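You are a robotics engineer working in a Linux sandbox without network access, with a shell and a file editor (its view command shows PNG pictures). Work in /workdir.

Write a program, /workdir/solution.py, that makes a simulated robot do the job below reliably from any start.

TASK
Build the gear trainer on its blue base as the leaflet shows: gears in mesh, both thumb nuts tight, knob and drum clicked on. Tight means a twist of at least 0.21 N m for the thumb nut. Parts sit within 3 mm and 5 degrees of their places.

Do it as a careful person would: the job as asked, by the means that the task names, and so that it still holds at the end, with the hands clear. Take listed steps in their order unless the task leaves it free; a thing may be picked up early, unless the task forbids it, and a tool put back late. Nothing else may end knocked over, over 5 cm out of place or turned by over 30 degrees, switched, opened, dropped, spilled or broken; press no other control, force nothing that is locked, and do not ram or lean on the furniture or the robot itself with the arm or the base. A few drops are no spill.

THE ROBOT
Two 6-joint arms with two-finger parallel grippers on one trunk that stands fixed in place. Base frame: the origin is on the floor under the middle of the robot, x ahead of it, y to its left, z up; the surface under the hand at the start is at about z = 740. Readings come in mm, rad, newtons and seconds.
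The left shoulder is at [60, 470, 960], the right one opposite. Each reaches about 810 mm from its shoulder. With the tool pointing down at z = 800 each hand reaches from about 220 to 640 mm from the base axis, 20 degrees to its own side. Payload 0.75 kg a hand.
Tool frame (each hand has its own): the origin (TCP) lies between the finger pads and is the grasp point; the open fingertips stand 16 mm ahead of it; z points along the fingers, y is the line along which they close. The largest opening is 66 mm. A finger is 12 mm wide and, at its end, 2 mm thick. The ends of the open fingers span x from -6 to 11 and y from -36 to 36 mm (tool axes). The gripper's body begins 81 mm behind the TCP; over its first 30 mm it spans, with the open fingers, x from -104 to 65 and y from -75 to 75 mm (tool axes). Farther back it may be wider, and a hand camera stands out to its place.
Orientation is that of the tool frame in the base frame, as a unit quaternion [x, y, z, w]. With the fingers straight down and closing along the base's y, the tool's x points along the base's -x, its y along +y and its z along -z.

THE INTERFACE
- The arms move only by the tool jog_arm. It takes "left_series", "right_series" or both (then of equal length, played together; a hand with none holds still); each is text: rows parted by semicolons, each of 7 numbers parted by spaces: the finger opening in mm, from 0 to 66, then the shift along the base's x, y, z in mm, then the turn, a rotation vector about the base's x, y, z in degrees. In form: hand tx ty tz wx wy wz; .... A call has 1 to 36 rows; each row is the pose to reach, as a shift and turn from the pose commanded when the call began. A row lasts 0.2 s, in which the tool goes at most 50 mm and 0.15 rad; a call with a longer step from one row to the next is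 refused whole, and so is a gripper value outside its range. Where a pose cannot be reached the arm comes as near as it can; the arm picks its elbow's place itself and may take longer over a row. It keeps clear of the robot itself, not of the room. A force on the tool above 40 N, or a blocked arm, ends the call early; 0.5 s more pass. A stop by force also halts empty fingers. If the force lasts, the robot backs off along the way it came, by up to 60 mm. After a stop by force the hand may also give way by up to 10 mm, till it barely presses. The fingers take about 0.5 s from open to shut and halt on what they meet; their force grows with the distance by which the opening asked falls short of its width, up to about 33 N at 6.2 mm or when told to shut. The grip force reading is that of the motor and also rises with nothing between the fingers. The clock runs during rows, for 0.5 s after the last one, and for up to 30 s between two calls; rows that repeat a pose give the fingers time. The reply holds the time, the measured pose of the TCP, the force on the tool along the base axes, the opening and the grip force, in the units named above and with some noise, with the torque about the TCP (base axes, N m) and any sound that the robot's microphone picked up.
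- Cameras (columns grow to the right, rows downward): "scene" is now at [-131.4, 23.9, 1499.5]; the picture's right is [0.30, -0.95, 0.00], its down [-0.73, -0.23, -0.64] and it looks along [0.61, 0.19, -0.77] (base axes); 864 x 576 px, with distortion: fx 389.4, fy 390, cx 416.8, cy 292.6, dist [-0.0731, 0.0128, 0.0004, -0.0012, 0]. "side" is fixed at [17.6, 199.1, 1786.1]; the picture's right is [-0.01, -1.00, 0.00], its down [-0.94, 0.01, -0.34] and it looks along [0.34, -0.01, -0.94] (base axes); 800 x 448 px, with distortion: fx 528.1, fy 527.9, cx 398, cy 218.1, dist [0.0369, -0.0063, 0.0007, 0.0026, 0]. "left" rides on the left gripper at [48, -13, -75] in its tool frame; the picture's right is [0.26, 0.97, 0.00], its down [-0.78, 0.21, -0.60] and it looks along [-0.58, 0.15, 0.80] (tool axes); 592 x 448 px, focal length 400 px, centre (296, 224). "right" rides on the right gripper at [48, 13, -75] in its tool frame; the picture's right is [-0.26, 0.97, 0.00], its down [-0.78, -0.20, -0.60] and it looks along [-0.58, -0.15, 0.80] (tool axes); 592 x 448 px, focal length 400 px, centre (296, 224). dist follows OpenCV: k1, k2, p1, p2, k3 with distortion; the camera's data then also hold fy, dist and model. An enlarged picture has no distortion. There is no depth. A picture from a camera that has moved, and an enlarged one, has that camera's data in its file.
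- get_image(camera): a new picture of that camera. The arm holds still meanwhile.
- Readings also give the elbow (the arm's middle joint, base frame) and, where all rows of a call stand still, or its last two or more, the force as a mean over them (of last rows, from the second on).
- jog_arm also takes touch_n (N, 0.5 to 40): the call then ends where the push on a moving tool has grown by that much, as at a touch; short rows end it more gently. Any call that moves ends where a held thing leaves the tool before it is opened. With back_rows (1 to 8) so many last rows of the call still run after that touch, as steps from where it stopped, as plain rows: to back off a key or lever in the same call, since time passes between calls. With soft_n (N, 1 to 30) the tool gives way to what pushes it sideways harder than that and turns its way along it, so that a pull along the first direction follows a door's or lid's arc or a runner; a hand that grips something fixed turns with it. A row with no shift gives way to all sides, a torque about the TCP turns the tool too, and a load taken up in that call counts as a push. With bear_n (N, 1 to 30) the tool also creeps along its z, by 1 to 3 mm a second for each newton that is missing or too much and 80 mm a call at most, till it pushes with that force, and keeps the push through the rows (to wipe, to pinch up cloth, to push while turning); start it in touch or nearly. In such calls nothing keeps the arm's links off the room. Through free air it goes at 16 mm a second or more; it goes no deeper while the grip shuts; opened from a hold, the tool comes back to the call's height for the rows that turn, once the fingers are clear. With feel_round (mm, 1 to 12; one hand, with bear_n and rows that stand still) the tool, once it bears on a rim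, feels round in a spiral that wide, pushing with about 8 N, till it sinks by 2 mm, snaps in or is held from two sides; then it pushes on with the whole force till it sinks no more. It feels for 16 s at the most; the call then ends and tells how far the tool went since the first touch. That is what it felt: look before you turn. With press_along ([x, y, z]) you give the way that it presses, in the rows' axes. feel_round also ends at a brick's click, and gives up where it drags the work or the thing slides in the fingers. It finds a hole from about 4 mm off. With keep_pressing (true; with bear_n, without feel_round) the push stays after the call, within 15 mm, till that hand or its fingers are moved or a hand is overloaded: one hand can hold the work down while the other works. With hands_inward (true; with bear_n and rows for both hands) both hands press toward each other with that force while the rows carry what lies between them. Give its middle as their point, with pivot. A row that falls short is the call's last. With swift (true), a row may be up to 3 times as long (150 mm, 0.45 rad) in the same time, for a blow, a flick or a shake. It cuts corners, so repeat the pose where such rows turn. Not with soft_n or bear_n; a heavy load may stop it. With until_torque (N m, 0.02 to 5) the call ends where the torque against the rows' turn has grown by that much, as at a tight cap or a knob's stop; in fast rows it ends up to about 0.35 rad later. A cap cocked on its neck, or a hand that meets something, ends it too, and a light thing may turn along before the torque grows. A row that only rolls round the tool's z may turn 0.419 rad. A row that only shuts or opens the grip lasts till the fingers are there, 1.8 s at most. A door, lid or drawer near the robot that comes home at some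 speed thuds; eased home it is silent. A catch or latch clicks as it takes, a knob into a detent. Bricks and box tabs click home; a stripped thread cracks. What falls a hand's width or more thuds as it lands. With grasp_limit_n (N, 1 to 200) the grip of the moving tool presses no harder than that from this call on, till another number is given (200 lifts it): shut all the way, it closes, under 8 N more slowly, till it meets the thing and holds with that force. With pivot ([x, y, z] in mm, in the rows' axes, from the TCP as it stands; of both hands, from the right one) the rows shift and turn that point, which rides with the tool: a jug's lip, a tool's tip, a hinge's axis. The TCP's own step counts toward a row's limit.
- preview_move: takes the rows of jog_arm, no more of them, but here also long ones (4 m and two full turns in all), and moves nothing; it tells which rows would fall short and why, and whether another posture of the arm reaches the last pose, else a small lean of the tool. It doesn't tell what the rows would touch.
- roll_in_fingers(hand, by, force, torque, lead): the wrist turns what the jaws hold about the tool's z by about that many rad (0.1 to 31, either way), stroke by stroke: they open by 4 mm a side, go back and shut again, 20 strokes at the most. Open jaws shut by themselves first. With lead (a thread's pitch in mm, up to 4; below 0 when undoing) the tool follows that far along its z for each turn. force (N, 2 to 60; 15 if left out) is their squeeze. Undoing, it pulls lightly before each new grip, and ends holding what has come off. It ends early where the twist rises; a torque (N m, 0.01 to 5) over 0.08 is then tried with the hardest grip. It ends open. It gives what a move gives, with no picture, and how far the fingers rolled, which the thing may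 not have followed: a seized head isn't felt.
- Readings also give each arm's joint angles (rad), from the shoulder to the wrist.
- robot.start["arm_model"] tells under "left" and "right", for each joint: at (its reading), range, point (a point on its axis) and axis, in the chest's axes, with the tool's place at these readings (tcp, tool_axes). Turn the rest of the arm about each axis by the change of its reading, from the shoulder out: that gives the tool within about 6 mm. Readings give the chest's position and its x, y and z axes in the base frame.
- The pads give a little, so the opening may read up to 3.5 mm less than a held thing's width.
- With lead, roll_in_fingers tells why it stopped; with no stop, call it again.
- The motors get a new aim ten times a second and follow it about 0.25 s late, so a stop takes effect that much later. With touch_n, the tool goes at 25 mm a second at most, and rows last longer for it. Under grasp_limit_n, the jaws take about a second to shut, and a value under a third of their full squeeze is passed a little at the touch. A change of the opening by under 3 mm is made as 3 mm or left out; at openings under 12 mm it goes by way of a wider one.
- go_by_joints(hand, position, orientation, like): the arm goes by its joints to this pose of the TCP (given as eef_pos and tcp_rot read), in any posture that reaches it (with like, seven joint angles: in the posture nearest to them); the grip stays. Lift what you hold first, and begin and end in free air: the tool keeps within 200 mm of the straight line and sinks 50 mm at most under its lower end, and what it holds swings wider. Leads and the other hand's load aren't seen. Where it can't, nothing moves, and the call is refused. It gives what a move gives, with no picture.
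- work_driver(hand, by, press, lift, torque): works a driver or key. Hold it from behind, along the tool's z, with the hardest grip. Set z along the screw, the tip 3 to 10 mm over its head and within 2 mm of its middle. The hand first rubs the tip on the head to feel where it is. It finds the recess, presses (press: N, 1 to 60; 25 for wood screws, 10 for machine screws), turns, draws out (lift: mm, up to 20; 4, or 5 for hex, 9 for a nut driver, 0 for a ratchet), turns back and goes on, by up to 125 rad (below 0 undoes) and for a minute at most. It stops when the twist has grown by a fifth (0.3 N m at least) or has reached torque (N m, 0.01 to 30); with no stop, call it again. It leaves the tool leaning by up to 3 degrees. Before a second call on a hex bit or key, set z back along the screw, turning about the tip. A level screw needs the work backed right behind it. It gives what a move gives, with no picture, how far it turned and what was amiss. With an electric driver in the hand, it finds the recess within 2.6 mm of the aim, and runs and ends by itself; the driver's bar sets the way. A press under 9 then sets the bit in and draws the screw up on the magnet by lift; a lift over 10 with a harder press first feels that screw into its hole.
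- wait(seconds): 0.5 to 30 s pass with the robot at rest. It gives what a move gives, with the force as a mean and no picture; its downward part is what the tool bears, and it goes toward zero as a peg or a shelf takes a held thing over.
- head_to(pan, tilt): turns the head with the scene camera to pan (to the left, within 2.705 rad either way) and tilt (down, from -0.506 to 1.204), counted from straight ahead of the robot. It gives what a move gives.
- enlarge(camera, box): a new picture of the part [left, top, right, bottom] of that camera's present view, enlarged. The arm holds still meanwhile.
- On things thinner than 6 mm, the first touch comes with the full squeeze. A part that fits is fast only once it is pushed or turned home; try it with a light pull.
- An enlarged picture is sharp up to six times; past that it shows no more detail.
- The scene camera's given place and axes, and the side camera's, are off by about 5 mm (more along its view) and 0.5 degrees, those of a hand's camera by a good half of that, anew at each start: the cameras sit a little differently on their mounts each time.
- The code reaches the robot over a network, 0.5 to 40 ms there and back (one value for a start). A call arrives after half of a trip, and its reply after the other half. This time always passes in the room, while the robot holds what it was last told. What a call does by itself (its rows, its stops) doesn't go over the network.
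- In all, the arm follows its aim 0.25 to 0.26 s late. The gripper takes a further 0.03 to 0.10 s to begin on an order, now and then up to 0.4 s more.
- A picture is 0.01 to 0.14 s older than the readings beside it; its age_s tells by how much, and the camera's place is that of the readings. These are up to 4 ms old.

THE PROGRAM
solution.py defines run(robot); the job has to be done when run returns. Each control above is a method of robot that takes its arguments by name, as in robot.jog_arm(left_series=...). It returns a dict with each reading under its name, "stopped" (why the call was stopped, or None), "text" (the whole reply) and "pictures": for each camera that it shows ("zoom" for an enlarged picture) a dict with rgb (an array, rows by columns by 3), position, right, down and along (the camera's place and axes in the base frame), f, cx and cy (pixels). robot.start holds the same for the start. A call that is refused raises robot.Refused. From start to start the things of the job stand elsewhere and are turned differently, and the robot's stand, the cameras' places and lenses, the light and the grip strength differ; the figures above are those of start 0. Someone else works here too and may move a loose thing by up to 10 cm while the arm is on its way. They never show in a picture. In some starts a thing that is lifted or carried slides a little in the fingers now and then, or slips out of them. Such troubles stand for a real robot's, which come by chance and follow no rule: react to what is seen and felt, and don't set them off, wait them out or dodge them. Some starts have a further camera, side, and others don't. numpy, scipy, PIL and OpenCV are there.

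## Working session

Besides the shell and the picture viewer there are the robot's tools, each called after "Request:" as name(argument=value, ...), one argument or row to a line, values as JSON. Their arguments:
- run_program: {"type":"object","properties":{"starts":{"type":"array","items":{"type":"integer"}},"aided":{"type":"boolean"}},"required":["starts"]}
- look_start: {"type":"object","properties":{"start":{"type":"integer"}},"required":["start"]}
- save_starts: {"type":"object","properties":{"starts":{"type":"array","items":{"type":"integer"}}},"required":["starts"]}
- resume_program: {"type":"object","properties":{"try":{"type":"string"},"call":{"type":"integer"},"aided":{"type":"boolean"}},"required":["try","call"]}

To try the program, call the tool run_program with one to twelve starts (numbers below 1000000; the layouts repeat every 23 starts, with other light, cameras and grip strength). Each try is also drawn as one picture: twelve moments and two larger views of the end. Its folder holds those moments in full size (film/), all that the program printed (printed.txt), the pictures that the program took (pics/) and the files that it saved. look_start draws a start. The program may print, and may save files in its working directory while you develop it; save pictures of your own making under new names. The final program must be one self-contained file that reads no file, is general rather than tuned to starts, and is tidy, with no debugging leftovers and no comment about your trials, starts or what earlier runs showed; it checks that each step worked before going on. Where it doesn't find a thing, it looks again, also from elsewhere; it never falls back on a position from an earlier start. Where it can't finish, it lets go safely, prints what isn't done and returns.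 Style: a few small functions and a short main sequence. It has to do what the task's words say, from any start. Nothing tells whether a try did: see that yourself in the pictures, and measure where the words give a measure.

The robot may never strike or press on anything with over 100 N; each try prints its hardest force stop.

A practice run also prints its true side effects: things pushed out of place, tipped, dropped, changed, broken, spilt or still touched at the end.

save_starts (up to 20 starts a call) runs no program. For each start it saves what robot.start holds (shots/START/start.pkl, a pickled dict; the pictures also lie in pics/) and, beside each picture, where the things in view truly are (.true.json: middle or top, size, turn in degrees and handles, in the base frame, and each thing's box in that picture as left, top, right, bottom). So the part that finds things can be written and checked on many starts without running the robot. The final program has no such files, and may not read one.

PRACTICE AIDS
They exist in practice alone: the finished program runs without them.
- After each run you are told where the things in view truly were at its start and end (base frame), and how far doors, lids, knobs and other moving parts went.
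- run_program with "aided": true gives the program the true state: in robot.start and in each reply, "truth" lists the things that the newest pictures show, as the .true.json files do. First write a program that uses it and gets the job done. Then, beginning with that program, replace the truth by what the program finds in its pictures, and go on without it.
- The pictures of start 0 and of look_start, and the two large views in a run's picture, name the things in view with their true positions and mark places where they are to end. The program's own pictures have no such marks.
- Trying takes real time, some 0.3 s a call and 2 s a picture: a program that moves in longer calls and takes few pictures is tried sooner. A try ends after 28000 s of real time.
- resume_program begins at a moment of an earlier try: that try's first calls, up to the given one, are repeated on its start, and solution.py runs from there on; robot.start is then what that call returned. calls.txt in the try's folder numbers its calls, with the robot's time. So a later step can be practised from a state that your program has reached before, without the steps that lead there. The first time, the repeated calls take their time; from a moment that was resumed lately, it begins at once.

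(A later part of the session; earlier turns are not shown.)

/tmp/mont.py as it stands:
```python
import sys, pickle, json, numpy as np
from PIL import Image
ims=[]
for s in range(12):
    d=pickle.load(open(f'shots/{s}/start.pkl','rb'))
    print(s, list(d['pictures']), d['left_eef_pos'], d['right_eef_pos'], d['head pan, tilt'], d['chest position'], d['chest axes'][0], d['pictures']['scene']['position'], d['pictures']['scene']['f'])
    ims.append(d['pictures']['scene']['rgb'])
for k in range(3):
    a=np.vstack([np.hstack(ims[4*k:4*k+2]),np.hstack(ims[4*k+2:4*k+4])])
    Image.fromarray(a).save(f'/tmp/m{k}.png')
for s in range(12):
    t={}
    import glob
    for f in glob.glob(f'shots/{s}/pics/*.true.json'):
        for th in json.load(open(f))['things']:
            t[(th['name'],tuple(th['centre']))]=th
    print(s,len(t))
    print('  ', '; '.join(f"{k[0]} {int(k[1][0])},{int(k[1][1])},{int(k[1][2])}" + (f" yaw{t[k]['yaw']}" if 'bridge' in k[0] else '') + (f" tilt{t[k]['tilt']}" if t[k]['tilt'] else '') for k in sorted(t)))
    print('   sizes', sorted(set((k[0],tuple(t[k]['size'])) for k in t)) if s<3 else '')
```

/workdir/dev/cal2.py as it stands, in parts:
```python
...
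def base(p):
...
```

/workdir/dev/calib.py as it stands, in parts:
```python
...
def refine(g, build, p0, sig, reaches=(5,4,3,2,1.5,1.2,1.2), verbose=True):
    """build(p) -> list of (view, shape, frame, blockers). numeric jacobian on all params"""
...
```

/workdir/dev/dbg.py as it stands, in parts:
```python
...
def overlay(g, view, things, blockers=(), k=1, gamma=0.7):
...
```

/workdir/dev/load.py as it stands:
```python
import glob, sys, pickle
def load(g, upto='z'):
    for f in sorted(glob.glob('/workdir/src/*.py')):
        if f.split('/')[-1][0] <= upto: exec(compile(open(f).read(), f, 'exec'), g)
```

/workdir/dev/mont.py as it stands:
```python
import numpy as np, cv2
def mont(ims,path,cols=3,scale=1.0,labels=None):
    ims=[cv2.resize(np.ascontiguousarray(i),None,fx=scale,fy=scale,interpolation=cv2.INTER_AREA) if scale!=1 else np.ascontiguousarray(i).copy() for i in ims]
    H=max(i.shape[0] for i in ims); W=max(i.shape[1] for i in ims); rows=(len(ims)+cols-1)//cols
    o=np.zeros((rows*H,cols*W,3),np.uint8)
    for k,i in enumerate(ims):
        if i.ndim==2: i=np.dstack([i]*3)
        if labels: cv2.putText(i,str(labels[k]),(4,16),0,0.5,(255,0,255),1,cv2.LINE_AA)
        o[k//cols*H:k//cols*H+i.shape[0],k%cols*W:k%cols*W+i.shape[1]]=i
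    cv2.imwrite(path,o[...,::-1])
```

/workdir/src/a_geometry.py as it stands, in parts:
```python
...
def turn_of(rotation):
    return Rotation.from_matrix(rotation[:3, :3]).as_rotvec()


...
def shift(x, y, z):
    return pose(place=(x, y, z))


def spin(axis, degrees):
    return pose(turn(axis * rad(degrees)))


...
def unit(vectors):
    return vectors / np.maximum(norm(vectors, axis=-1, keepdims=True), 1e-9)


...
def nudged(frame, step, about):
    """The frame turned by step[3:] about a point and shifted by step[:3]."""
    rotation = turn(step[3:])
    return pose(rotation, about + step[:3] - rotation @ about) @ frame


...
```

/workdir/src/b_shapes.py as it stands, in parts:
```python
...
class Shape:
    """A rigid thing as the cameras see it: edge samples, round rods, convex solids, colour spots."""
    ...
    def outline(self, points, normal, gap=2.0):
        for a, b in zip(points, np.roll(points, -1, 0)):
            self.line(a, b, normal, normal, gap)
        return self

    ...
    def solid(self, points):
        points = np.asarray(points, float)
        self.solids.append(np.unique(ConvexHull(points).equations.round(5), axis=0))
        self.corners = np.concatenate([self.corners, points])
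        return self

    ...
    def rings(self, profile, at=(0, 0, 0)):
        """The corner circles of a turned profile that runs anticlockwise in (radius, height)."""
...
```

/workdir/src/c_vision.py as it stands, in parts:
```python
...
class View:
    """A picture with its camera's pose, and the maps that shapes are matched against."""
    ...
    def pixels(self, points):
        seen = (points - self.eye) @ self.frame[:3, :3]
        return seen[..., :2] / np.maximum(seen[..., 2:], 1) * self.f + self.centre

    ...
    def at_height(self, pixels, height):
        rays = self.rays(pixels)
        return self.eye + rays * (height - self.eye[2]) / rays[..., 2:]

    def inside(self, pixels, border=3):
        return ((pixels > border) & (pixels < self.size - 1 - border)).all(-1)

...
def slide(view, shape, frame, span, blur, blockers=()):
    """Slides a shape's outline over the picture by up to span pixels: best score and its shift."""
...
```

Request:
run_program(
  starts=[0,1,2,3,4,5,6,7,8,9,10,11],
)

```text
start 0: the program ran to its end; ended at 6 s after 11 calls; force stops 0; side effects: none; picture: runs/012_start0/film.png
truly, at the start (base frame, mm): brass bush middle [346.0, 116.0, 748.0], turned -64.0 degrees; brass bush middle [357.0, 585.0, 748.0], turned 105.0 degrees; brass bush middle [256.0, 364.0, 748.0], turned -83.0 degrees; brass bush middle [583.0, 382.0, 748.0], turned 131.0 degrees; brass bush middle [362.0, 168.0, 748.0], turned 103.0 degrees; brass bush middle [713.0, 482.0, 748.0], turned -30.0 degrees; red gear shaft middle [290.0, 456.0, 782.0], turned -151.0 degrees; white gear shaft middle [336.0, 300.0, 776.0], turned 109.0 degrees; green gear shaft middle [473.0, 373.0, 782.0], turned -105.0 degrees; bearing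 bridge middle [578.0, 159.0, 745.0], turned -98.0 degrees; spacer pillar middle [484.0, -102.0, 762.0], turned -17.0 degrees; spacer pillar middle [424.0, -59.0, 762.0], turned 155.0 degrees; thumb nut middle [285.0, -9.0, 747.0], turned -87.0 degrees; thumb nut middle [575.0, -24.0, 747.0], turned -147.0 degrees; hand knob middle [300.0, -184.0, 748.0], turned 111.0 degrees; output drum middle [431.0, -128.0, 748.0], turned 168.0 degrees
truly, at the end (base frame, mm): brass bush middle [346.0, 116.0, 748.0], turned -64.0 degrees; brass bush middle [357.0, 585.0, 748.0], turned 105.0 degrees; brass bush middle [256.0, 364.0, 748.0], turned -83.0 degrees; brass bush middle [583.0, 382.0, 748.0], turned 131.0 degrees; brass bush middle [362.0, 168.0, 748.0], turned 103.0 degrees; brass bush middle [713.0, 482.0, 748.0], turned -30.0 degrees; red gear shaft middle [290.0, 456.0, 782.0], turned -151.0 degrees; white gear shaft middle [336.0, 300.0, 776.0], turned 109.0 degrees; green gear shaft middle [473.0, 373.0, 782.0], turned -105.0 degrees; bearing bridge middle [578.0, 159.0, 745.0], turned -98.0 degrees; spacer pillar middle [484.0, -102.0, 762.0], turned -17.0 degrees; spacer pillar middle [424.0, -59.0, 762.0], turned 155.0 degrees; thumb nut middle [285.0, -9.0, 747.0], turned -87.0 degrees; thumb nut middle [575.0, -24.0, 747.0], turned -147.0 degrees; hand knob middle [300.0, -184.0, 748.0], turned 111.0 degrees; output drum middle [431.0, -128.0, 748.0], turned 168.0 degrees

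start 1: the program ran to its end; ended at 7 s after 11 calls; force stops 0; side effects: none; picture: runs/012_start1/film.png
truly, at the start (base frame, mm): brass bush middle [239.0, 271.0, 748.0], turned -106.0 degrees; brass bush middle [401.0, 433.0, 748.0], turned -141.0 degrees; brass bush middle [569.0, 236.0, 748.0], turned 49.0 degrees; brass bush middle [604.0, 365.0, 748.0], turned -137.0 degrees; brass bush middle [358.0, 253.0, 748.0], turned 134.0 degrees; brass bush middle [283.0, 417.0, 748.0], turned -121.0 degrees; red gear shaft middle [315.0, 160.0, 756.0], turned -49.0 degrees; white gear shaft middle [314.0, 336.0, 776.0], turned 71.0 degrees; green gear shaft middle [573.0, 140.0, 782.0], turned 31.0 degrees; bearing bridge middle [259.0, 18.0, 745.0], turned 98.0 degrees; spacer pillar middle [608.0, 17.0, 762.0], turned -61.0 degrees; spacer pillar middle [371.0, -353.0, 762.0], turned -176.0 degrees; thumb nut middle [253.0, -292.0, 747.0], turned -144.0 degrees; thumb nut middle [539.0, 34.0, 747.0], turned 7.0 degrees; hand knob middle [436.0, -265.0, 748.0], turned -120.0 degrees; output drum middle [652.0, -110.0, 748.0], turned 38.0 degrees
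truly, at the end (base frame, mm): brass bush middle [239.0, 271.0, 748.0], turned -106.0 degrees; brass bush middle [401.0, 433.0, 748.0], turned -141.0 degrees; brass bush middle [569.0, 236.0, 748.0], turned 49.0 degrees; brass bush middle [604.0, 365.0, 748.0], turned -137.0 degrees; brass bush middle [358.0, 253.0, 748.0], turned 134.0 degrees; brass bush middle [283.0, 417.0, 748.0], turned -121.0 degrees; red gear shaft middle [315.0, 160.0, 756.0], turned -49.0 degrees; white gear shaft middle [314.0, 336.0, 776.0], turned 71.0 degrees; green gear shaft middle [573.0, 140.0, 782.0], turned 31.0 degrees; bearing bridge middle [259.0, 18.0, 745.0], turned 98.0 degrees; spacer pillar middle [608.0, 17.0, 762.0], turned -61.0 degrees; spacer pillar middle [371.0, -353.0, 762.0], turned -176.0 degrees; thumb nut middle [253.0, -292.0, 747.0], turned -144.0 degrees; thumb nut middle [539.0, 34.0, 747.0], turned 7.0 degrees; hand knob middle [436.0, -265.0, 748.0], turned -120.0 degrees; output drum middle [652.0, -110.0, 748.0], turned 38.0 degrees

start 2: the program ran to its end; ended at 7 s after 11 calls; force stops 0; side effects: none; picture: runs/012_start2/film.png
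truly, at the start (base frame, mm): brass bush middle [416.0, 200.0, 748.0], turned -61.0 degrees; brass bush middle [257.0, 416.0, 748.0], turned 90.0 degrees; brass bush middle [484.0, 241.0, 748.0], turned 59.0 degrees; brass bush middle [286.0, 270.0, 748.0], turned 35.0 degrees; brass bush middle [540.0, 44.0, 748.0], turned 55.0 degrees; brass bush middle [358.0, -38.0, 748.0], turned -80.0 degrees; red gear shaft middle [683.0, 296.0, 782.0], turned -129.0 degrees; white gear shaft middle [585.0, 180.0, 776.0], turned 15.0 degrees; green gear shaft middle [491.0, 439.0, 782.0], turned -29.0 degrees; bearing bridge middle [296.0, 116.0, 745.0], turned -64.0 degrees; spacer pillar middle [556.0, -68.0, 762.0], turned 38.0 degrees; spacer pillar middle [506.0, -55.0, 762.0], turned -77.0 degrees; thumb nut middle [300.0, -265.0, 747.0], turned 47.0 degrees; thumb nut middle [463.0, -103.0, 747.0], turned -4.0 degrees; hand knob middle [297.0, -104.0, 748.0], turned 37.0 degrees; output drum middle [450.0, -242.0, 748.0], turned 8.0 degrees
truly, at the end (base frame, mm): brass bush middle [416.0, 200.0, 748.0], turned -61.0 degrees; brass bush middle [257.0, 416.0, 748.0], turned 90.0 degrees; brass bush middle [484.0, 241.0, 748.0], turned 59.0 degrees; brass bush middle [286.0, 270.0, 748.0], turned 35.0 degrees; brass bush middle [540.0, 44.0, 748.0], turned 55.0 degrees; brass bush middle [358.0, -38.0, 748.0], turned -80.0 degrees; red gear shaft middle [683.0, 296.0, 782.0], turned -129.0 degrees; white gear shaft middle [585.0, 180.0, 776.0], turned 15.0 degrees; green gear shaft middle [491.0, 439.0, 782.0], turned -29.0 degrees; bearing bridge middle [296.0, 116.0, 745.0], turned -64.0 degrees; spacer pillar middle [556.0, -68.0, 762.0], turned 38.0 degrees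; spacer pillar middle [506.0, -55.0, 762.0], turned -77.0 degrees; thumb nut middle [300.0, -265.0, 747.0], turned 47.0 degrees; thumb nut middle [463.0, -103.0, 747.0], turned -4.0 degrees; hand knob middle [297.0, -104.0, 748.0], turned 37.0 degrees; output drum middle [450.0, -242.0, 748.0], turned 8.0 degrees

start 3: the program ran to its end; ended at 6 s after 11 calls; force stops 0; side effects: none; picture: runs/012_start3/film.png
truly, at the start (base frame, mm): brass bush middle [271.0, 302.0, 748.0], turned -65.0 degrees; brass bush middle [305.0, 433.0, 748.0], turned -118.0 degrees; brass bush middle [231.0, 50.0, 748.0], turned -100.0 degrees; brass bush middle [617.0, 256.0, 748.0], turned 46.0 degrees; brass bush middle [295.0, 360.0, 748.0], turned -35.0 degrees; brass bush middle [556.0, 186.0, 748.0], turned -20.0 degrees; red gear shaft middle [384.0, 244.0, 782.0], turned 178.0 degrees; white gear shaft middle [576.0, 112.0, 776.0], turned 106.0 degrees; green gear shaft middle [483.0, 442.0, 782.0], turned -164.0 degrees; bearing bridge middle [580.0, -72.0, 745.0], turned -87.0 degrees; spacer pillar middle [505.0, -327.0, 762.0], turned -176.0 degrees; spacer pillar middle [546.0, -223.0, 762.0], turned -84.0 degrees; thumb nut middle [336.0, -142.0, 747.0], turned 73.0 degrees; thumb nut middle [284.0, 147.0, 747.0], turned -143.0 degrees; hand knob middle [349.0, -265.0, 748.0], turned 22.0 degrees; output drum middle [463.0, -203.0, 748.0], turned -76.0 degrees
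truly, at the end (base frame, mm): brass bush middle [271.0, 302.0, 748.0], turned -65.0 degrees; brass bush middle [305.0, 433.0, 748.0], turned -118.0 degrees; brass bush middle [231.0, 50.0, 748.0], turned -100.0 degrees; brass bush middle [617.0, 256.0, 748.0], turned 46.0 degrees; brass bush middle [295.0, 360.0, 748.0], turned -35.0 degrees; brass bush middle [556.0, 186.0, 748.0], turned -20.0 degrees; red gear shaft middle [384.0, 244.0, 782.0], turned 178.0 degrees; white gear shaft middle [576.0, 112.0, 776.0], turned 106.0 degrees; green gear shaft middle [483.0, 442.0, 782.0], turned -164.0 degrees; bearing bridge middle [580.0, -72.0, 745.0], turned -87.0 degrees; spacer pillar middle [505.0, -327.0, 762.0], turned -176.0 degrees; spacer pillar middle [546.0, -223.0, 762.0], turned -84.0 degrees; thumb nut middle [336.0, -142.0, 747.0], turned 73.0 degrees; thumb nut middle [284.0, 147.0, 747.0], turned -143.0 degrees; hand knob middle [349.0, -265.0, 748.0], turned 22.0 degrees; output drum middle [463.0, -203.0, 748.0], turned -76.0 degrees

start 4: the program ran to its end; ended at 7 s after 11 calls; force stops 0; side effects: none; picture: runs/012_start4/film.png
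truly, at the start (base frame, mm): brass bush middle [357.0, -13.0, 748.0], turned -100.0 degrees; brass bush middle [376.0, 121.0, 748.0], turned 128.0 degrees; brass bush middle [535.0, -51.0, 748.0], turned -79.0 degrees; brass bush middle [261.0, 256.0, 748.0], turned -17.0 degrees; brass bush middle [528.0, -187.0, 748.0], turned -116.0 degrees; brass bush middle [352.0, -98.0, 748.0], turned 131.0 degrees; red gear shaft middle [536.0, 4.0, 756.0], turned -37.0 degrees; white gear shaft middle [616.0, 176.0, 772.0], turned -143.0 degrees; green gear shaft middle [446.0, 234.0, 770.0], turned -146.0 degrees; bearing bridge middle [253.0, -9.0, 745.0], turned 77.0 degrees; spacer pillar middle [363.0, -168.0, 762.0], turned -8.0 degrees; spacer pillar middle [541.0, -533.0, 762.0], turned 147.0 degrees; thumb nut middle [368.0, -347.0, 747.0], turned 55.0 degrees; thumb nut middle [359.0, -287.0, 747.0], turned -55.0 degrees; hand knob middle [595.0, -278.0, 748.0], turned 81.0 degrees; output drum middle [599.0, -194.0, 748.0], turned 115.0 degrees
truly, at the end (base frame, mm): brass bush middle [357.0, -13.0, 748.0], turned -100.0 degrees; brass bush middle [376.0, 121.0, 748.0], turned 128.0 degrees; brass bush middle [535.0, -51.0, 748.0], turned -79.0 degrees; brass bush middle [261.0, 256.0, 748.0], turned -17.0 degrees; brass bush middle [528.0, -187.0, 748.0], turned -116.0 degrees; brass bush middle [352.0, -98.0, 748.0], turned 131.0 degrees; red gear shaft middle [536.0, 4.0, 756.0], turned -37.0 degrees; white gear shaft middle [616.0, 176.0, 772.0], turned -143.0 degrees; green gear shaft middle [446.0, 234.0, 770.0], turned -146.0 degrees; bearing bridge middle [253.0, -9.0, 745.0], turned 77.0 degrees; spacer pillar middle [363.0, -168.0, 762.0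], turned -8.0 degrees; spacer pillar middle [541.0, -533.0, 762.0], turned 147.0 degrees; thumb nut middle [368.0, -347.0, 747.0], turned 55.0 degrees; thumb nut middle [359.0, -287.0, 747.0], turned -55.0 degrees; hand knob middle [595.0, -278.0, 748.0], turned 81.0 degrees; output drum middle [599.0, -194.0, 748.0], turned 115.0 degrees

start 5: the program ran to its end; ended at 7 s after 11 calls; force stops 0; side effects: none; picture: runs/012_start5/film.png
truly, at the start (base frame, mm): brass bush middle [384.0, 199.0, 748.0], turned -17.0 degrees; brass bush middle [604.0, 167.0, 748.0], turned 60.0 degrees; brass bush middle [440.0, 222.0, 748.0], turned -38.0 degrees; brass bush middle [314.0, 235.0, 748.0], turned -53.0 degrees; brass bush middle [650.0, 405.0, 748.0], turned 109.0 degrees; brass bush middle [337.0, -157.0, 748.0], turned 12.0 degrees; red gear shaft middle [557.0, 101.0, 782.0], turned -49.0 degrees; white gear shaft middle [434.0, 32.0, 776.0], turned 65.0 degrees; green gear shaft middle [494.0, 393.0, 782.0], turned -42.0 degrees; bearing bridge middle [352.0, 11.0, 745.0], turned -89.0 degrees; spacer pillar middle [407.0, -244.0, 762.0], turned 37.0 degrees; spacer pillar middle [438.0, -355.0, 762.0], turned -64.0 degrees; thumb nut middle [416.0, -111.0, 747.0], turned 94.0 degrees; thumb nut middle [486.0, -252.0, 747.0], turned 98.0 degrees; hand knob middle [592.0, -276.0, 748.0], turned 157.0 degrees; output drum middle [640.0, -148.0, 748.0], turned -25.0 degrees
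truly, at the end (base frame, mm): brass bush middle [384.0, 199.0, 748.0], turned -17.0 degrees; brass bush middle [604.0, 167.0, 748.0], turned 60.0 degrees; brass bush middle [440.0, 222.0, 748.0], turned -38.0 degrees; brass bush middle [314.0, 235.0, 748.0], turned -53.0 degrees; brass bush middle [650.0, 405.0, 748.0], turned 109.0 degrees; brass bush middle [337.0, -157.0, 748.0], turned 12.0 degrees; red gear shaft middle [557.0, 101.0, 782.0], turned -49.0 degrees; white gear shaft middle [434.0, 32.0, 776.0], turned 65.0 degrees; green gear shaft middle [494.0, 393.0, 782.0], turned -42.0 degrees; bearing bridge middle [352.0, 11.0, 745.0], turned -89.0 degrees; spacer pillar middle [407.0, -244.0, 762.0], turned 37.0 degrees; spacer pillar middle [438.0, -355.0, 762.0], turned -64.0 degrees; thumb nut middle [416.0, -111.0, 747.0], turned 94.0 degrees; thumb nut middle [486.0, -252.0, 747.0], turned 98.0 degrees; hand knob middle [592.0, -276.0, 748.0], turned 157.0 degrees; output drum middle [640.0, -148.0, 748.0], turned -25.0 degrees

start 6: the program ran to its end; ended at 7 s after 11 calls; force stops 0; side effects: none; picture: runs/012_start6/film.png
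truly, at the start (base frame, mm): brass bush middle [368.0, 270.0, 748.0], turned -99.0 degrees; brass bush middle [271.0, 107.0, 748.0], turned 130.0 degrees; brass bush middle [563.0, 445.0, 748.0], turned -49.0 degrees; brass bush middle [506.0, 229.0, 748.0], turned -101.0 degrees; brass bush middle [249.0, 242.0, 748.0], turned -180.0 degrees; brass bush middle [261.0, -31.0, 748.0], turned 152.0 degrees; red gear shaft middle [374.0, 392.0, 782.0], turned -86.0 degrees; white gear shaft middle [574.0, 103.0, 776.0], turned 43.0 degrees; green gear shaft middle [586.0, 198.0, 782.0], turned -93.0 degrees; bearing bridge middle [341.0, -74.0, 745.0], turned 80.0 degrees; spacer pillar middle [356.0, -249.0, 762.0], turned -76.0 degrees; spacer pillar middle [447.0, -214.0, 762.0], turned -96.0 degrees; thumb nut middle [555.0, -142.0, 747.0], turned -5.0 degrees; thumb nut middle [607.0, -212.0, 747.0], turned 3.0 degrees; hand knob middle [503.0, -222.0, 748.0], turned 38.0 degrees; output drum middle [480.0, -150.0, 748.0], turned -180.0 degrees
truly, at the end (base frame, mm): brass bush middle [368.0, 270.0, 748.0], turned -99.0 degrees; brass bush middle [271.0, 107.0, 748.0], turned 130.0 degrees; brass bush middle [563.0, 445.0, 748.0], turned -49.0 degrees; brass bush middle [506.0, 229.0, 748.0], turned -101.0 degrees; brass bush middle [249.0, 242.0, 748.0], turned -180.0 degrees; brass bush middle [261.0, -31.0, 748.0], turned 152.0 degrees; red gear shaft middle [374.0, 392.0, 782.0], turned -86.0 degrees; white gear shaft middle [574.0, 103.0, 776.0], turned 43.0 degrees; green gear shaft middle [586.0, 198.0, 782.0], turned -93.0 degrees; bearing bridge middle [341.0, -74.0, 745.0], turned 80.0 degrees; spacer pillar middle [356.0, -249.0, 762.0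], turned -76.0 degrees; spacer pillar middle [447.0, -214.0, 762.0], turned -96.0 degrees; thumb nut middle [555.0, -142.0, 747.0], turned -5.0 degrees; thumb nut middle [607.0, -212.0, 747.0], turned 3.0 degrees; hand knob middle [503.0, -222.0, 748.0], turned 38.0 degrees; output drum middle [480.0, -150.0, 748.0], turned -180.0 degrees

start 7: the program ran to its end; ended at 6 s after 11 calls; force stops 0; side effects: none; picture: runs/012_start7/film.png
truly, at the start (base frame, mm): brass bush middle [474.0, 187.0, 748.0], turned 130.0 degrees; brass bush middle [335.0, 289.0, 748.0], turned -106.0 degrees; brass bush middle [643.0, 113.0, 748.0], turned 129.0 degrees; brass bush middle [452.0, 411.0, 748.0], turned 57.0 degrees; brass bush middle [710.0, 336.0, 748.0], turned 174.0 degrees; brass bush middle [332.0, 379.0, 748.0], turned 29.0 degrees; red gear shaft middle [577.0, 95.0, 782.0], turned -50.0 degrees; white gear shaft middle [378.0, 161.0, 776.0], turned 65.0 degrees; green gear shaft middle [457.0, 269.0, 782.0], turned 93.0 degrees; bearing bridge middle [339.0, -22.0, 745.0], turned -121.0 degrees; spacer pillar middle [633.0, 21.0, 762.0], turned -173.0 degrees; spacer pillar middle [408.0, -409.0, 762.0], turned 154.0 degrees; thumb nut middle [421.0, -330.0, 747.0], turned -20.0 degrees; thumb nut middle [473.0, -315.0, 747.0], turned -17.0 degrees; hand knob middle [623.0, -145.0, 748.0], turned -31.0 degrees; output drum middle [561.0, -321.0, 748.0], turned 23.0 degrees
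truly, at the end (base frame, mm): brass bush middle [474.0, 187.0, 748.0], turned 130.0 degrees; brass bush middle [335.0, 289.0, 748.0], turned -106.0 degrees; brass bush middle [643.0, 113.0, 748.0], turned 129.0 degrees; brass bush middle [452.0, 411.0, 748.0], turned 57.0 degrees; brass bush middle [710.0, 336.0, 748.0], turned 174.0 degrees; brass bush middle [332.0, 379.0, 748.0], turned 29.0 degrees; red gear shaft middle [577.0, 95.0, 782.0], turned -50.0 degrees; white gear shaft middle [378.0, 161.0, 776.0], turned 65.0 degrees; green gear shaft middle [457.0, 269.0, 782.0], turned 93.0 degrees; bearing bridge middle [339.0, -22.0, 745.0], turned -121.0 degrees; spacer pillar middle [633.0, 21.0, 762.0], turned -173.0 degrees; spacer pillar middle [408.0, -409.0, 762.0], turned 154.0 degrees; thumb nut middle [421.0, -330.0, 747.0], turned -20.0 degrees; thumb nut middle [473.0, -315.0, 747.0], turned -17.0 degrees; hand knob middle [623.0, -145.0, 748.0], turned -31.0 degrees; output drum middle [561.0, -321.0, 748.0], turned 23.0 degrees

start 8: the program ran to its end; ended at 7 s after 11 calls; force stops 0; side effects: none; picture: runs/012_start8/film.png
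truly, at the start (base frame, mm): brass bush middle [310.0, 212.0, 748.0], turned -145.0 degrees; brass bush middle [322.0, 283.0, 748.0], turned -82.0 degrees; brass bush middle [240.0, 419.0, 748.0], turned 124.0 degrees; brass bush middle [250.0, 59.0, 748.0], turned -71.0 degrees; brass bush middle [609.0, 163.0, 748.0], turned 112.0 degrees; brass bush middle [357.0, 419.0, 748.0], turned -87.0 degrees; red gear shaft middle [524.0, 220.0, 782.0], turned 131.0 degrees; white gear shaft middle [605.0, 344.0, 772.0], turned -109.0 degrees; green gear shaft middle [434.0, 244.0, 770.0], turned -13.0 degrees; bearing bridge middle [345.0, 33.0, 745.0], turned -94.0 degrees; spacer pillar middle [349.0, -266.0, 762.0], turned 118.0 degrees; spacer pillar middle [414.0, -158.0, 762.0], turned 9.0 degrees; thumb nut middle [545.0, 58.0, 747.0], turned -57.0 degrees; thumb nut middle [619.0, -35.0, 747.0], turned -118.0 degrees; hand knob middle [639.0, -167.0, 748.0], turned -84.0 degrees; output drum middle [657.0, -235.0, 748.0], turned 116.0 degrees
truly, at the end (base frame, mm): brass bush middle [310.0, 212.0, 748.0], turned -145.0 degrees; brass bush middle [322.0, 283.0, 748.0], turned -82.0 degrees; brass bush middle [240.0, 419.0, 748.0], turned 124.0 degrees; brass bush middle [250.0, 59.0, 748.0], turned -71.0 degrees; brass bush middle [609.0, 163.0, 748.0], turned 112.0 degrees; brass bush middle [357.0, 419.0, 748.0], turned -87.0 degrees; red gear shaft middle [524.0, 220.0, 782.0], turned 131.0 degrees; white gear shaft middle [605.0, 344.0, 772.0], turned -109.0 degrees; green gear shaft middle [434.0, 244.0, 770.0], turned -13.0 degrees; bearing bridge middle [345.0, 33.0, 745.0], turned -94.0 degrees; spacer pillar middle [349.0, -266.0, 762.0],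 turned 118.0 degrees; spacer pillar middle [414.0, -158.0, 762.0], turned 9.0 degrees; thumb nut middle [545.0, 58.0, 747.0], turned -57.0 degrees; thumb nut middle [619.0, -35.0, 747.0], turned -118.0 degrees; hand knob middle [639.0, -167.0, 748.0], turned -84.0 degrees; output drum middle [657.0, -235.0, 748.0], turned 116.0 degrees

start 9: the program ran to its end; ended at 7 s after 11 calls; force stops 0; side effects: none; picture: runs/012_start9/film.png
truly, at the start (base frame, mm): brass bush middle [299.0, 110.0, 748.0], turned 35.0 degrees; brass bush middle [389.0, 255.0, 748.0], turned -137.0 degrees; brass bush middle [369.0, -177.0, 748.0], turned -56.0 degrees; brass bush middle [357.0, 315.0, 748.0], turned 32.0 degrees; brass bush middle [654.0, 144.0, 748.0], turned 179.0 degrees; brass bush middle [274.0, 215.0, 748.0], turned -159.0 degrees; red gear shaft middle [492.0, 222.0, 765.0], turned 140.0 degrees; white gear shaft middle [547.0, 388.0, 776.0], turned 154.0 degrees; green gear shaft middle [349.0, 395.0, 782.0], turned 108.0 degrees; bearing bridge middle [374.0, 34.0, 745.0], turned 80.0 degrees; spacer pillar middle [301.0, -165.0, 762.0], turned 101.0 degrees; spacer pillar middle [628.0, -17.0, 762.0], turned 77.0 degrees; thumb nut middle [582.0, -305.0, 747.0], turned -91.0 degrees; thumb nut middle [487.0, -331.0, 747.0], turned -68.0 degrees; hand knob middle [565.0, -191.0, 748.0], turned 118.0 degrees; output drum middle [326.0, -267.0, 748.0], turned 53.0 degrees
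truly, at the end (base frame, mm): brass bush middle [299.0, 110.0, 748.0], turned 35.0 degrees; brass bush middle [389.0, 255.0, 748.0], turned -137.0 degrees; brass bush middle [369.0, -177.0, 748.0], turned -56.0 degrees; brass bush middle [357.0, 315.0, 748.0], turned 32.0 degrees; brass bush middle [654.0, 144.0, 748.0], turned 179.0 degrees; brass bush middle [274.0, 215.0, 748.0], turned -159.0 degrees; red gear shaft middle [492.0, 222.0, 765.0], turned 140.0 degrees; white gear shaft middle [547.0, 388.0, 776.0], turned 154.0 degrees; green gear shaft middle [349.0, 395.0, 782.0], turned 108.0 degrees; bearing bridge middle [374.0, 34.0, 745.0], turned 80.0 degrees; spacer pillar middle [301.0, -165.0, 762.0], turned 101.0 degrees; spacer pillar middle [628.0, -17.0, 762.0], turned 77.0 degrees; thumb nut middle [582.0, -305.0, 747.0], turned -91.0 degrees; thumb nut middle [487.0, -331.0, 747.0], turned -68.0 degrees; hand knob middle [565.0, -191.0, 748.0], turned 118.0 degrees; output drum middle [326.0, -267.0, 748.0], turned 53.0 degrees

start 10: the program ran to its end; ended at 6 s after 11 calls; force stops 0; side effects: none; picture: runs/012_start10/film.png
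truly, at the start (base frame, mm): brass bush middle [437.0, 158.0, 748.0], turned 7.0 degrees; brass bush middle [352.0, -82.0, 748.0], turned 127.0 degrees; brass bush middle [236.0, 168.0, 748.0], turned 123.0 degrees; brass bush middle [290.0, 57.0, 748.0], turned -154.0 degrees; brass bush middle [588.0, -256.0, 748.0], turned 93.0 degrees; brass bush middle [343.0, 4.0, 748.0], turned 136.0 degrees; red gear shaft middle [561.0, -88.0, 782.0], turned 111.0 degrees; white gear shaft middle [654.0, 44.0, 776.0], turned 99.0 degrees; green gear shaft middle [384.0, -5.0, 770.0], turned -23.0 degrees; bearing bridge middle [306.0, -267.0, 745.0], turned -58.0 degrees; spacer pillar middle [470.0, -476.0, 762.0], turned 135.0 degrees; spacer pillar middle [428.0, -440.0, 762.0], turned -87.0 degrees; thumb nut middle [563.0, -365.0, 747.0], turned -168.0 degrees; thumb nut middle [282.0, -618.0, 747.0], turned 52.0 degrees; hand knob middle [405.0, -590.0, 748.0], turned 61.0 degrees; output drum middle [313.0, -437.0, 748.0], turned 119.0 degrees
truly, at the end (base frame, mm): brass bush middle [437.0, 158.0, 748.0], turned 7.0 degrees; brass bush middle [352.0, -82.0, 748.0], turned 127.0 degrees; brass bush middle [236.0, 168.0, 748.0], turned 123.0 degrees; brass bush middle [290.0, 57.0, 748.0], turned -154.0 degrees; brass bush middle [588.0, -256.0, 748.0], turned 93.0 degrees; brass bush middle [343.0, 4.0, 748.0], turned 136.0 degrees; red gear shaft middle [561.0, -88.0, 782.0], turned 111.0 degrees; white gear shaft middle [654.0, 44.0, 776.0], turned 99.0 degrees; green gear shaft middle [384.0, -5.0, 770.0], turned -23.0 degrees; bearing bridge middle [306.0, -267.0, 745.0], turned -58.0 degrees; spacer pillar middle [470.0, -476.0, 762.0], turned 135.0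 degrees; spacer pillar middle [428.0, -440.0, 762.0], turned -87.0 degrees; thumb nut middle [563.0, -365.0, 747.0], turned -168.0 degrees; thumb nut middle [282.0, -618.0, 747.0], turned 52.0 degrees; hand knob middle [405.0, -590.0, 748.0], turned 61.0 degrees; output drum middle [313.0, -437.0, 748.0], turned 119.0 degrees

start 11: the program ran to its end; ended at 6 s after 11 calls; force stops 0; side effects: none; picture: runs/012_start11/film.png
truly, at the start (base frame, mm): brass bush middle [315.0, 206.0, 748.0], turned 91.0 degrees; brass bush middle [593.0, -39.0, 748.0], turned 75.0 degrees; brass bush middle [318.0, 87.0, 748.0], turned -141.0 degrees; brass bush middle [358.0, -122.0, 748.0], turned -71.0 degrees; brass bush middle [393.0, 187.0, 748.0], turned -63.0 degrees; brass bush middle [409.0, -70.0, 748.0], turned 163.0 degrees; red gear shaft middle [314.0, -244.0, 782.0], turned -116.0 degrees; white gear shaft middle [653.0, 128.0, 772.0], turned -48.0 degrees; green gear shaft middle [449.0, 117.0, 782.0], turned 9.0 degrees; bearing bridge middle [550.0, -451.0, 745.0], turned 91.0 degrees; spacer pillar middle [394.0, -194.0, 762.0], turned -136.0 degrees; spacer pillar middle [372.0, -251.0, 762.0], turned 25.0 degrees; thumb nut middle [623.0, -377.0, 747.0], turned 90.0 degrees; thumb nut middle [608.0, -266.0, 747.0], turned 135.0 degrees; hand knob middle [393.0, -446.0, 748.0], turned 174.0 degrees; output drum middle [646.0, -203.0, 748.0], turned 115.0 degrees
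truly, at the end (base frame, mm): brass bush middle [315.0, 206.0, 748.0], turned 91.0 degrees; brass bush middle [593.0, -39.0, 748.0], turned 75.0 degrees; brass bush middle [318.0, 87.0, 748.0], turned -141.0 degrees; brass bush middle [358.0, -122.0, 748.0], turned -71.0 degrees; brass bush middle [393.0, 187.0, 748.0], turned -63.0 degrees; brass bush middle [409.0, -70.0, 748.0], turned 163.0 degrees; red gear shaft middle [314.0, -244.0, 782.0], turned -116.0 degrees; white gear shaft middle [653.0, 128.0, 772.0], turned -48.0 degrees; green gear shaft middle [449.0, 117.0, 782.0], turned 9.0 degrees; bearing bridge middle [550.0, -451.0, 745.0], turned 91.0 degrees; spacer pillar middle [394.0, -194.0, 762.0], turned -136.0 degrees; spacer pillar middle [372.0, -251.0, 762.0], turned 25.0 degrees; thumb nut middle [623.0, -377.0, 747.0], turned 90.0 degrees; thumb nut middle [608.0, -266.0, 747.0], turned 135.0 degrees; hand knob middle [393.0, -446.0, 748.0], turned 174.0 degrees; output drum middle [646.0, -203.0, 748.0], turned 115.0 degrees
```

```bash
cd /workdir; python - <<'E'
import sys,pickle; sys.path.insert(0,'dev')
from mont import mont
def pics(s,tag): 
    st,log=pickle.load(open(f'runs/012_start{s}/log.pkl','rb')); return [l['r']['pictures']['zoom'] for l in log if l['name']=='enlarge' and isinstance(l['tag'],str) and l['tag']==tag]
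t=pics(9,'tile'); print([p['f'] for p in t])
mont([t[i]['rgb'] for i in (5,4,3,2,1,0)],'/tmp/a.png',3,0.75)
mont([pics(s,'leaflet')[0]['rgb'] for s in (0,4,7,10)],'/tmp/b.png',2,0.8)
E
```

```text
[1408.6, 1519.8, 1598.2, 1769.8, 1900.9, 2004.5]
```

View /tmp/a.png

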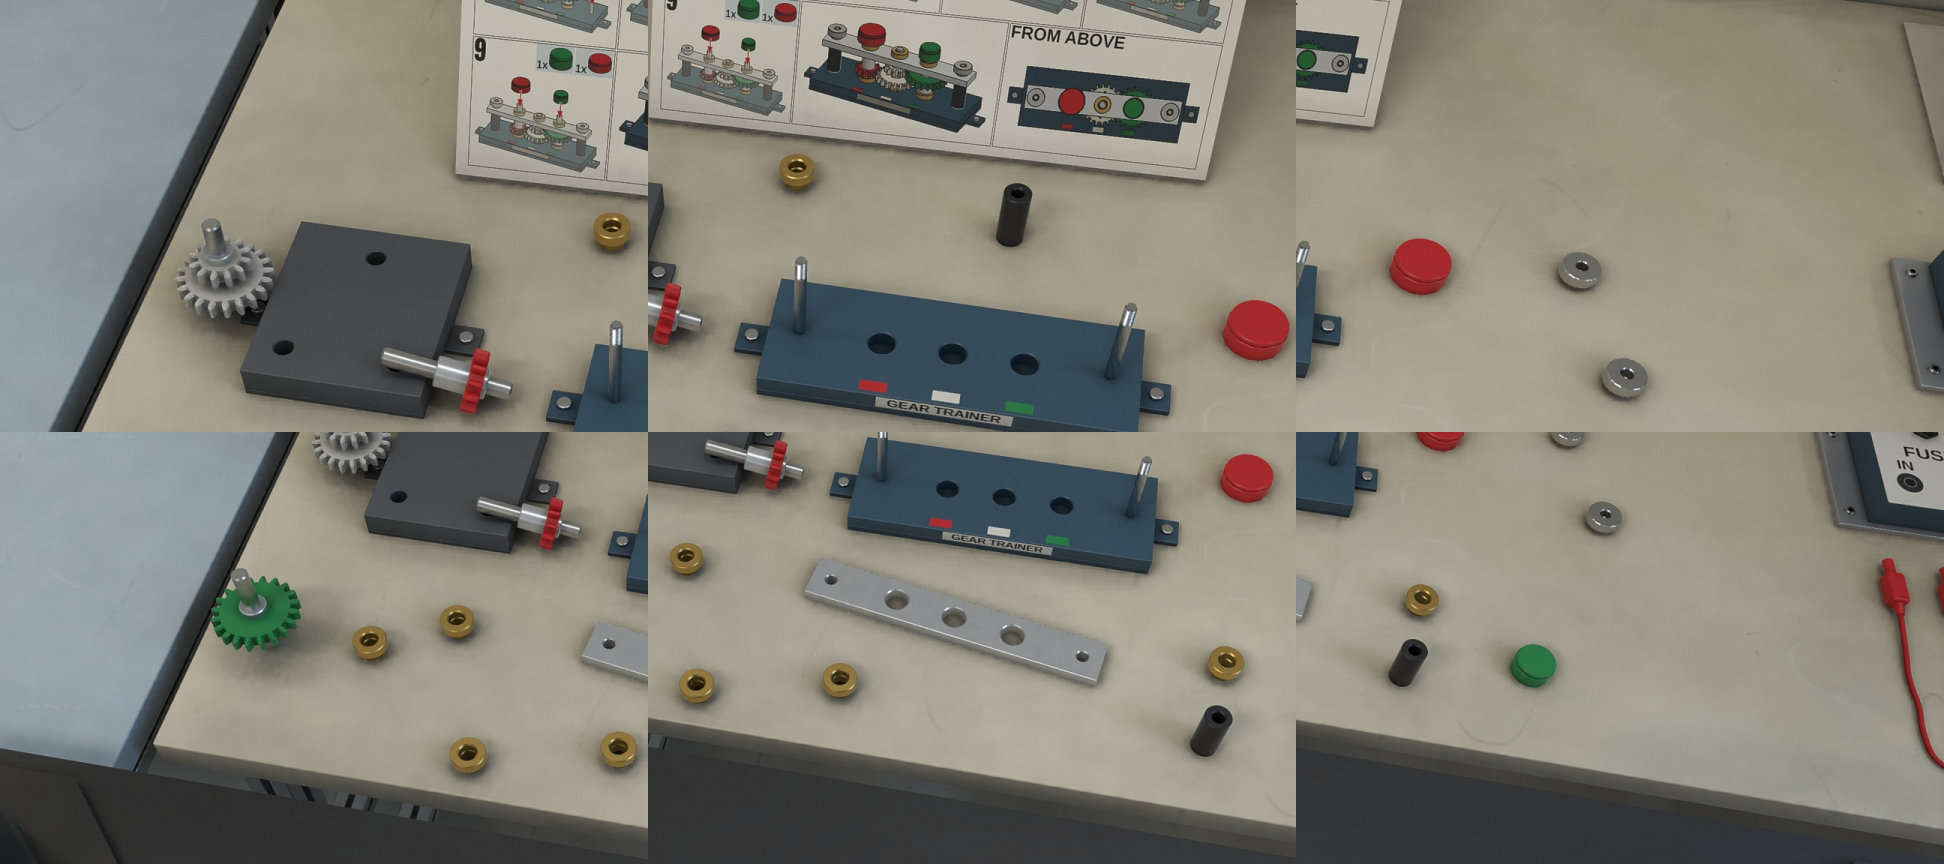

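View /tmp/b.png

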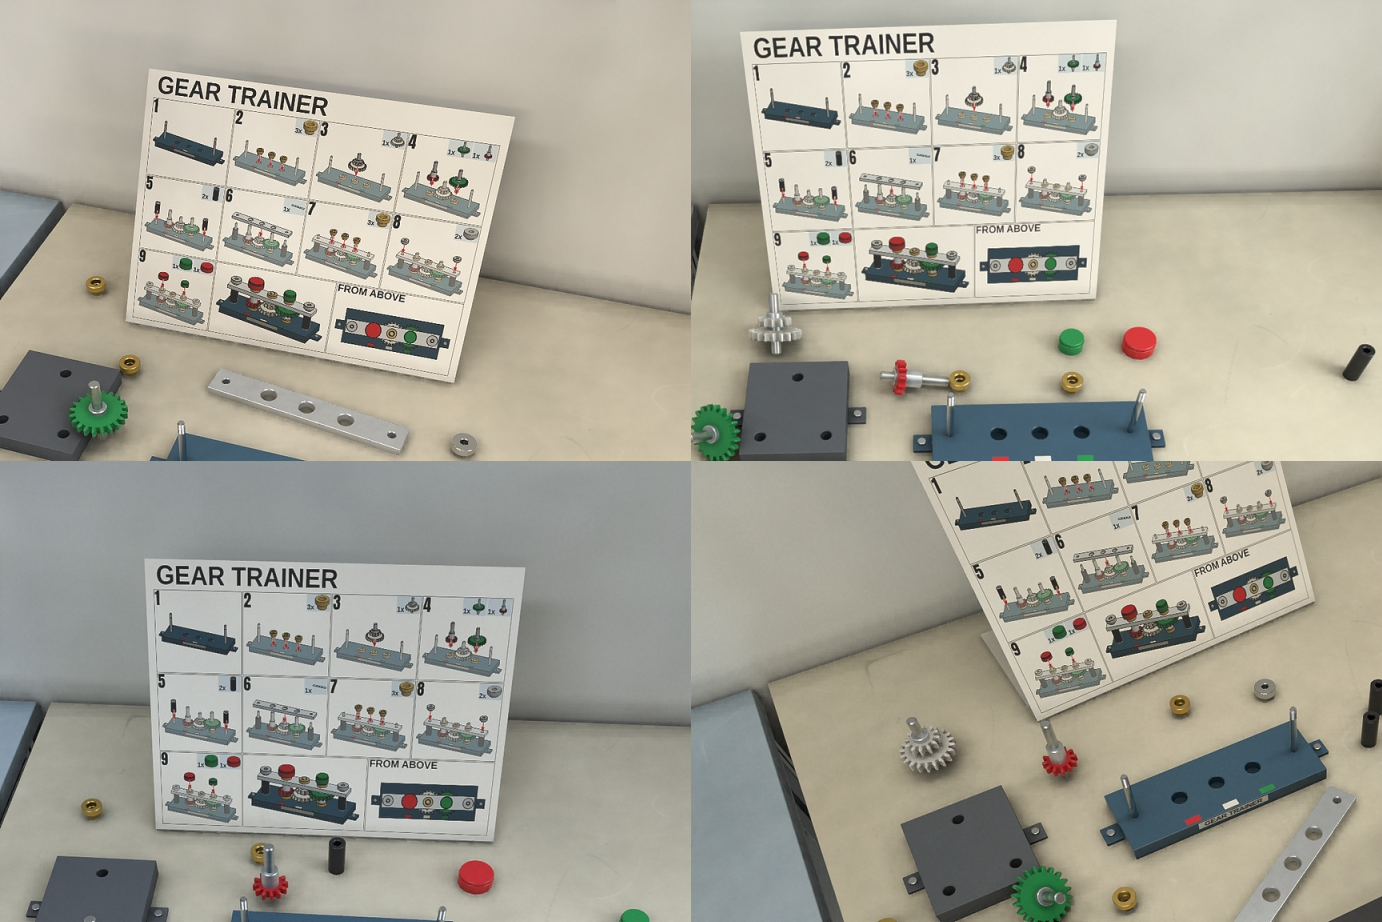

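```bash
cd /workdir; cat > dev/cal4.py <<'E'
import sys; sys.path.insert(0,'/workdir/dev')
from cal2 import *
def zooms(s):
    st,log=pickle.load(open(f'runs/012_start{s}/log.pkl','rb')); z=[l for l in log if l['name']=='enlarge']
    return z[0]['tag'][1],[View(l['r']['pictures']['zoom']) for l in z]
if __name__=='__main__':
  P,V=zooms(9); v=V[6]
  print(P); print(v.at_height(np.array([(302,221),(470,244),(430,393),(241,371),(375,258),(283,347)])/.75,760)-P, v.at_height(np.array([(244,393),(466,337),(484,329),(479,353)])/.75,741)-P)
  P,V=zooms(7); v=V[7]; c=v.at_height((np.array([(156,828),(494,839)])-(0,461))/.8,741); print(c-P,norm(c[0]-c[1]))
  for h in (950,980,1000,1020,1050): c=v.at_height((np.array([(145,559),(525,568)])-(0,461))/.8,h); print(h,c-P,norm(c[0]-c[1]))
E
python dev/cal4.py
```

```text
[488.16  13.19 756.  ]
[[116.46 346.04   4.  ]
 [116.89 227.48   4.  ]
 [-17.31 221.67   4.  ]
 [-22.51 345.09   4.  ]
 [ 91.69 287.4    4.  ]
 [  2.43 324.73   4.  ]] [[-24.54 346.33 -15.  ]
 [ 50.81 215.85 -15.  ]
 [ 60.13 205.68 -15.  ]
 [ 38.57 204.07 -15.  ]]
[[ 198.78  242.68  -15.  ]
 [ 207.71 -184.69  -15.  ]] 427.4570913630153
950 [[ 457.18  271.51  194.  ]
 [ 467.25 -201.22  194.  ]] 472.8333013891183
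980 [[ 396.7   256.79  224.  ]
 [ 406.21 -189.86  224.  ]] 446.75314135662416
1000 [[ 356.37  246.98  244.  ]
 [ 365.51 -182.29  244.  ]] 429.366368001628
1020 [[ 316.05  237.17  264.  ]
 [ 324.82 -174.71  264.  ]] 411.979594646632
1050 [[ 255.56  222.46  294.  ]
 [ 263.78 -163.35  294.  ]] 385.8994346141378
```

```bash
cd /workdir; cat >> dev/cal4.py <<'E'
  def rack(p):
    W,L,H,r,x1,x2,y2=p; s=Shape().box((-W,-L,0),(W,L,H),3.0)
    for at in ((x1,0,0),(-x2,y2,0),(-x2,-y2,0)): s.rings([(r+9,H),(r,H),(r,H-9)],at)
    for sg in (-1,1): s.box((-12,min(sg*L,sg*(L+22)),0),(12,max(sg*L,sg*(L+22)),3),3.0)
    return s
  def leaf(p):
    L,D,H=p; n=unit(np.array([-H,0,D]))
    s=Shape().outline(np.array([(0,-L,1),(0,L,1),(D,L,H),(D,-L,H)]),n,4.); return s.solid([(x,y,z) for x,z in ((0,0),(D,H),(2*D,0)) for y in(-L,L)])
  S=base(np.array([45,125,16,9.15,.9,37.8,4.15,9.15,104.1,4,83.3,22,12,3,48]))
  pr=np.array([68,61,20,6.3,42,42,38.]); pl=np.array([213,155,262.]); R=[];Lf=[]
  for s in range(12):
    P,V=zooms(s); v=V[0]; F=shift(P[0],P[1],740); a,sh=slide(v,S,F,40,3); c=F[:3,3]+16*Z
    B,ag=fit(V[:1],S,shift(*(v.at_height(v.pixels(c)+sh,756)-c))@F,[20,20,.01,.01,.01,5])
    F=B@shift(40,275,0); v=max(V[1:7],key=lambda v:-norm(v.pixels(F[:3,3])-v.size/2)); a,sh=slide(v,rack(pr),F,60,3); c=F[:3,3]
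    Rk,ag2=fit(V[1:7],rack(pr),shift(*(v.at_height(v.pixels(c)+sh,740)-c))@F,[20,20,.01,.01,.01,5],reaches=(10,6,4,3,2))
    best=[]; v=V[7]
    for yaw in range(-14,15,2):
        F=B@shift(205,30,0)@spin(Z,yaw); c=F[:3,3]; a,sh=slide(v,leaf(pl),F,70,3); best.append((a,shift(*(v.at_height(v.pixels(c)+sh,740)-c))@F))
    a,F=max(best,key=lambda b:b[0]); L,ag3=fit([v],leaf(pl),F,[20,20,.01,.01,.01,5],reaches=(10,6,4,3,2))
    print(s,B[:2,3],np.degrees(turn_of(B))[2].round(1),round(ag,2),'rack',(inv(B)@Rk)[:2,3],np.degrees(turn_of(Rk))[2].round(1),round(ag2,2),'leaf',(inv(B)@L)[:2,3],np.degrees(turn_of(L))[2].round(1),round(a,2),round(ag3,2))
    R.append(([u for u in V[1:7] if u.inside(u.pixels(Rk[:3,3]),30)],Rk)); Lf.append(([v],L))
  ims=[]
  for mk,p0,D in ((rack,pr,R),(leaf,pl,Lf)):
    n=len(p0)
    def build(p):
        s=mk(p[:n]); return [(v,s,nudged(F,p[n+6*i:n+6*i+6],F[:3,3]),[]) for i,(vs,F) in enumerate(D) for v in vs]
    p,sd=refine(globals(),build,np.r_[p0,np.zeros(6*len(D))],np.r_[[4.]*n,np.tile([4,4,.01,.0001,.0001,.05],len(D))],(8,6,4,3,2,1.5)); print(p[:n],sd[:n])
    it=build(p); ims+=[overlay(globals(),it[i][0],[it[i][1:3]]) for i in (1,7)]
  mont(ims,'/tmp/a.png',2,.8)
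E
python dev/cal4.py | tail -16
```

```text
0 [453.98 158.3 ] 0.4 0.71 rack [ 42.91 283.76] -0.2 0.37 leaf [225.48  52.04] 1.9 0.63 0.6
1 [440.81  58.1 ] 0.1 0.7 rack [ 42.68 284.35] -0.6 0.35 leaf [216.93  86.63] 5.0 0.59 0.49
2 [459.4   57.43] -0.4 0.35 rack [ 43.14 289.41] -0.5 0.54 leaf [209.75 -44.42] -2.0 0.64 0.47
3 [452.26  63.14] -0.1 0.57 rack [ 42.81 286.95] -0.1 0.42 leaf [242.3   58.53] -1.1 0.61 0.92
4 [ 458.47 -146.23] 0.1 0.42 rack [ 42.41 288.81] -0.2 0.42 leaf [233.68 115.52] 1.5 0.44 0.52
5 [494.2   4.1] 0.1 0.63 rack [ 42.68 284.67] -0.7 0.37 leaf [198.65 -38.2 ] -1.7 0.72 0.64
6 [454.1   68.06] 0.3 0.79 rack [ 42.38 285.  ] 0.0 0.37 leaf [222.18 104.52] 2.0 0.59 0.48
7 [511.69   1.77] -0.0 0.45 rack [ 42.46 285.81] -0.4 0.38 leaf [196.48  28.8 ] 0.7 0.72 0.6
8 [460.94  61.24] -0.2 0.43 rack [ 43.07 288.33] -0.1 0.5 leaf [222.8   22.42] 0.7 0.76 0.47
9 [492.5   16.51] 0.3 0.49 rack [ 42.35 283.72] 1.3 0.36 leaf [206.27  49.91] 1.7 0.62 0.47
10 [ 454.18 -241.21] 0.4 0.57 rack [ 42.38 286.2 ] 0.3 0.45 leaf [228.66 -60.94] 4.4 0.48 0.92
11 [ 482.15 -180.  ] 1.0 0.54 rack [ 42.96 283.69] 0.8 0.38 leaf [199.48   3.65] 2.9 0.64 0.48
agree 0.66 n 7099
[70.21 60.12 21.24  6.53 44.61 45.66 38.06] [0.07 0.05 0.13 0.05 0.17 0.1  0.07]
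agree 0.67 n 4226
[211.39 152.06 261.91] [0.17 1.22 0.64]
```

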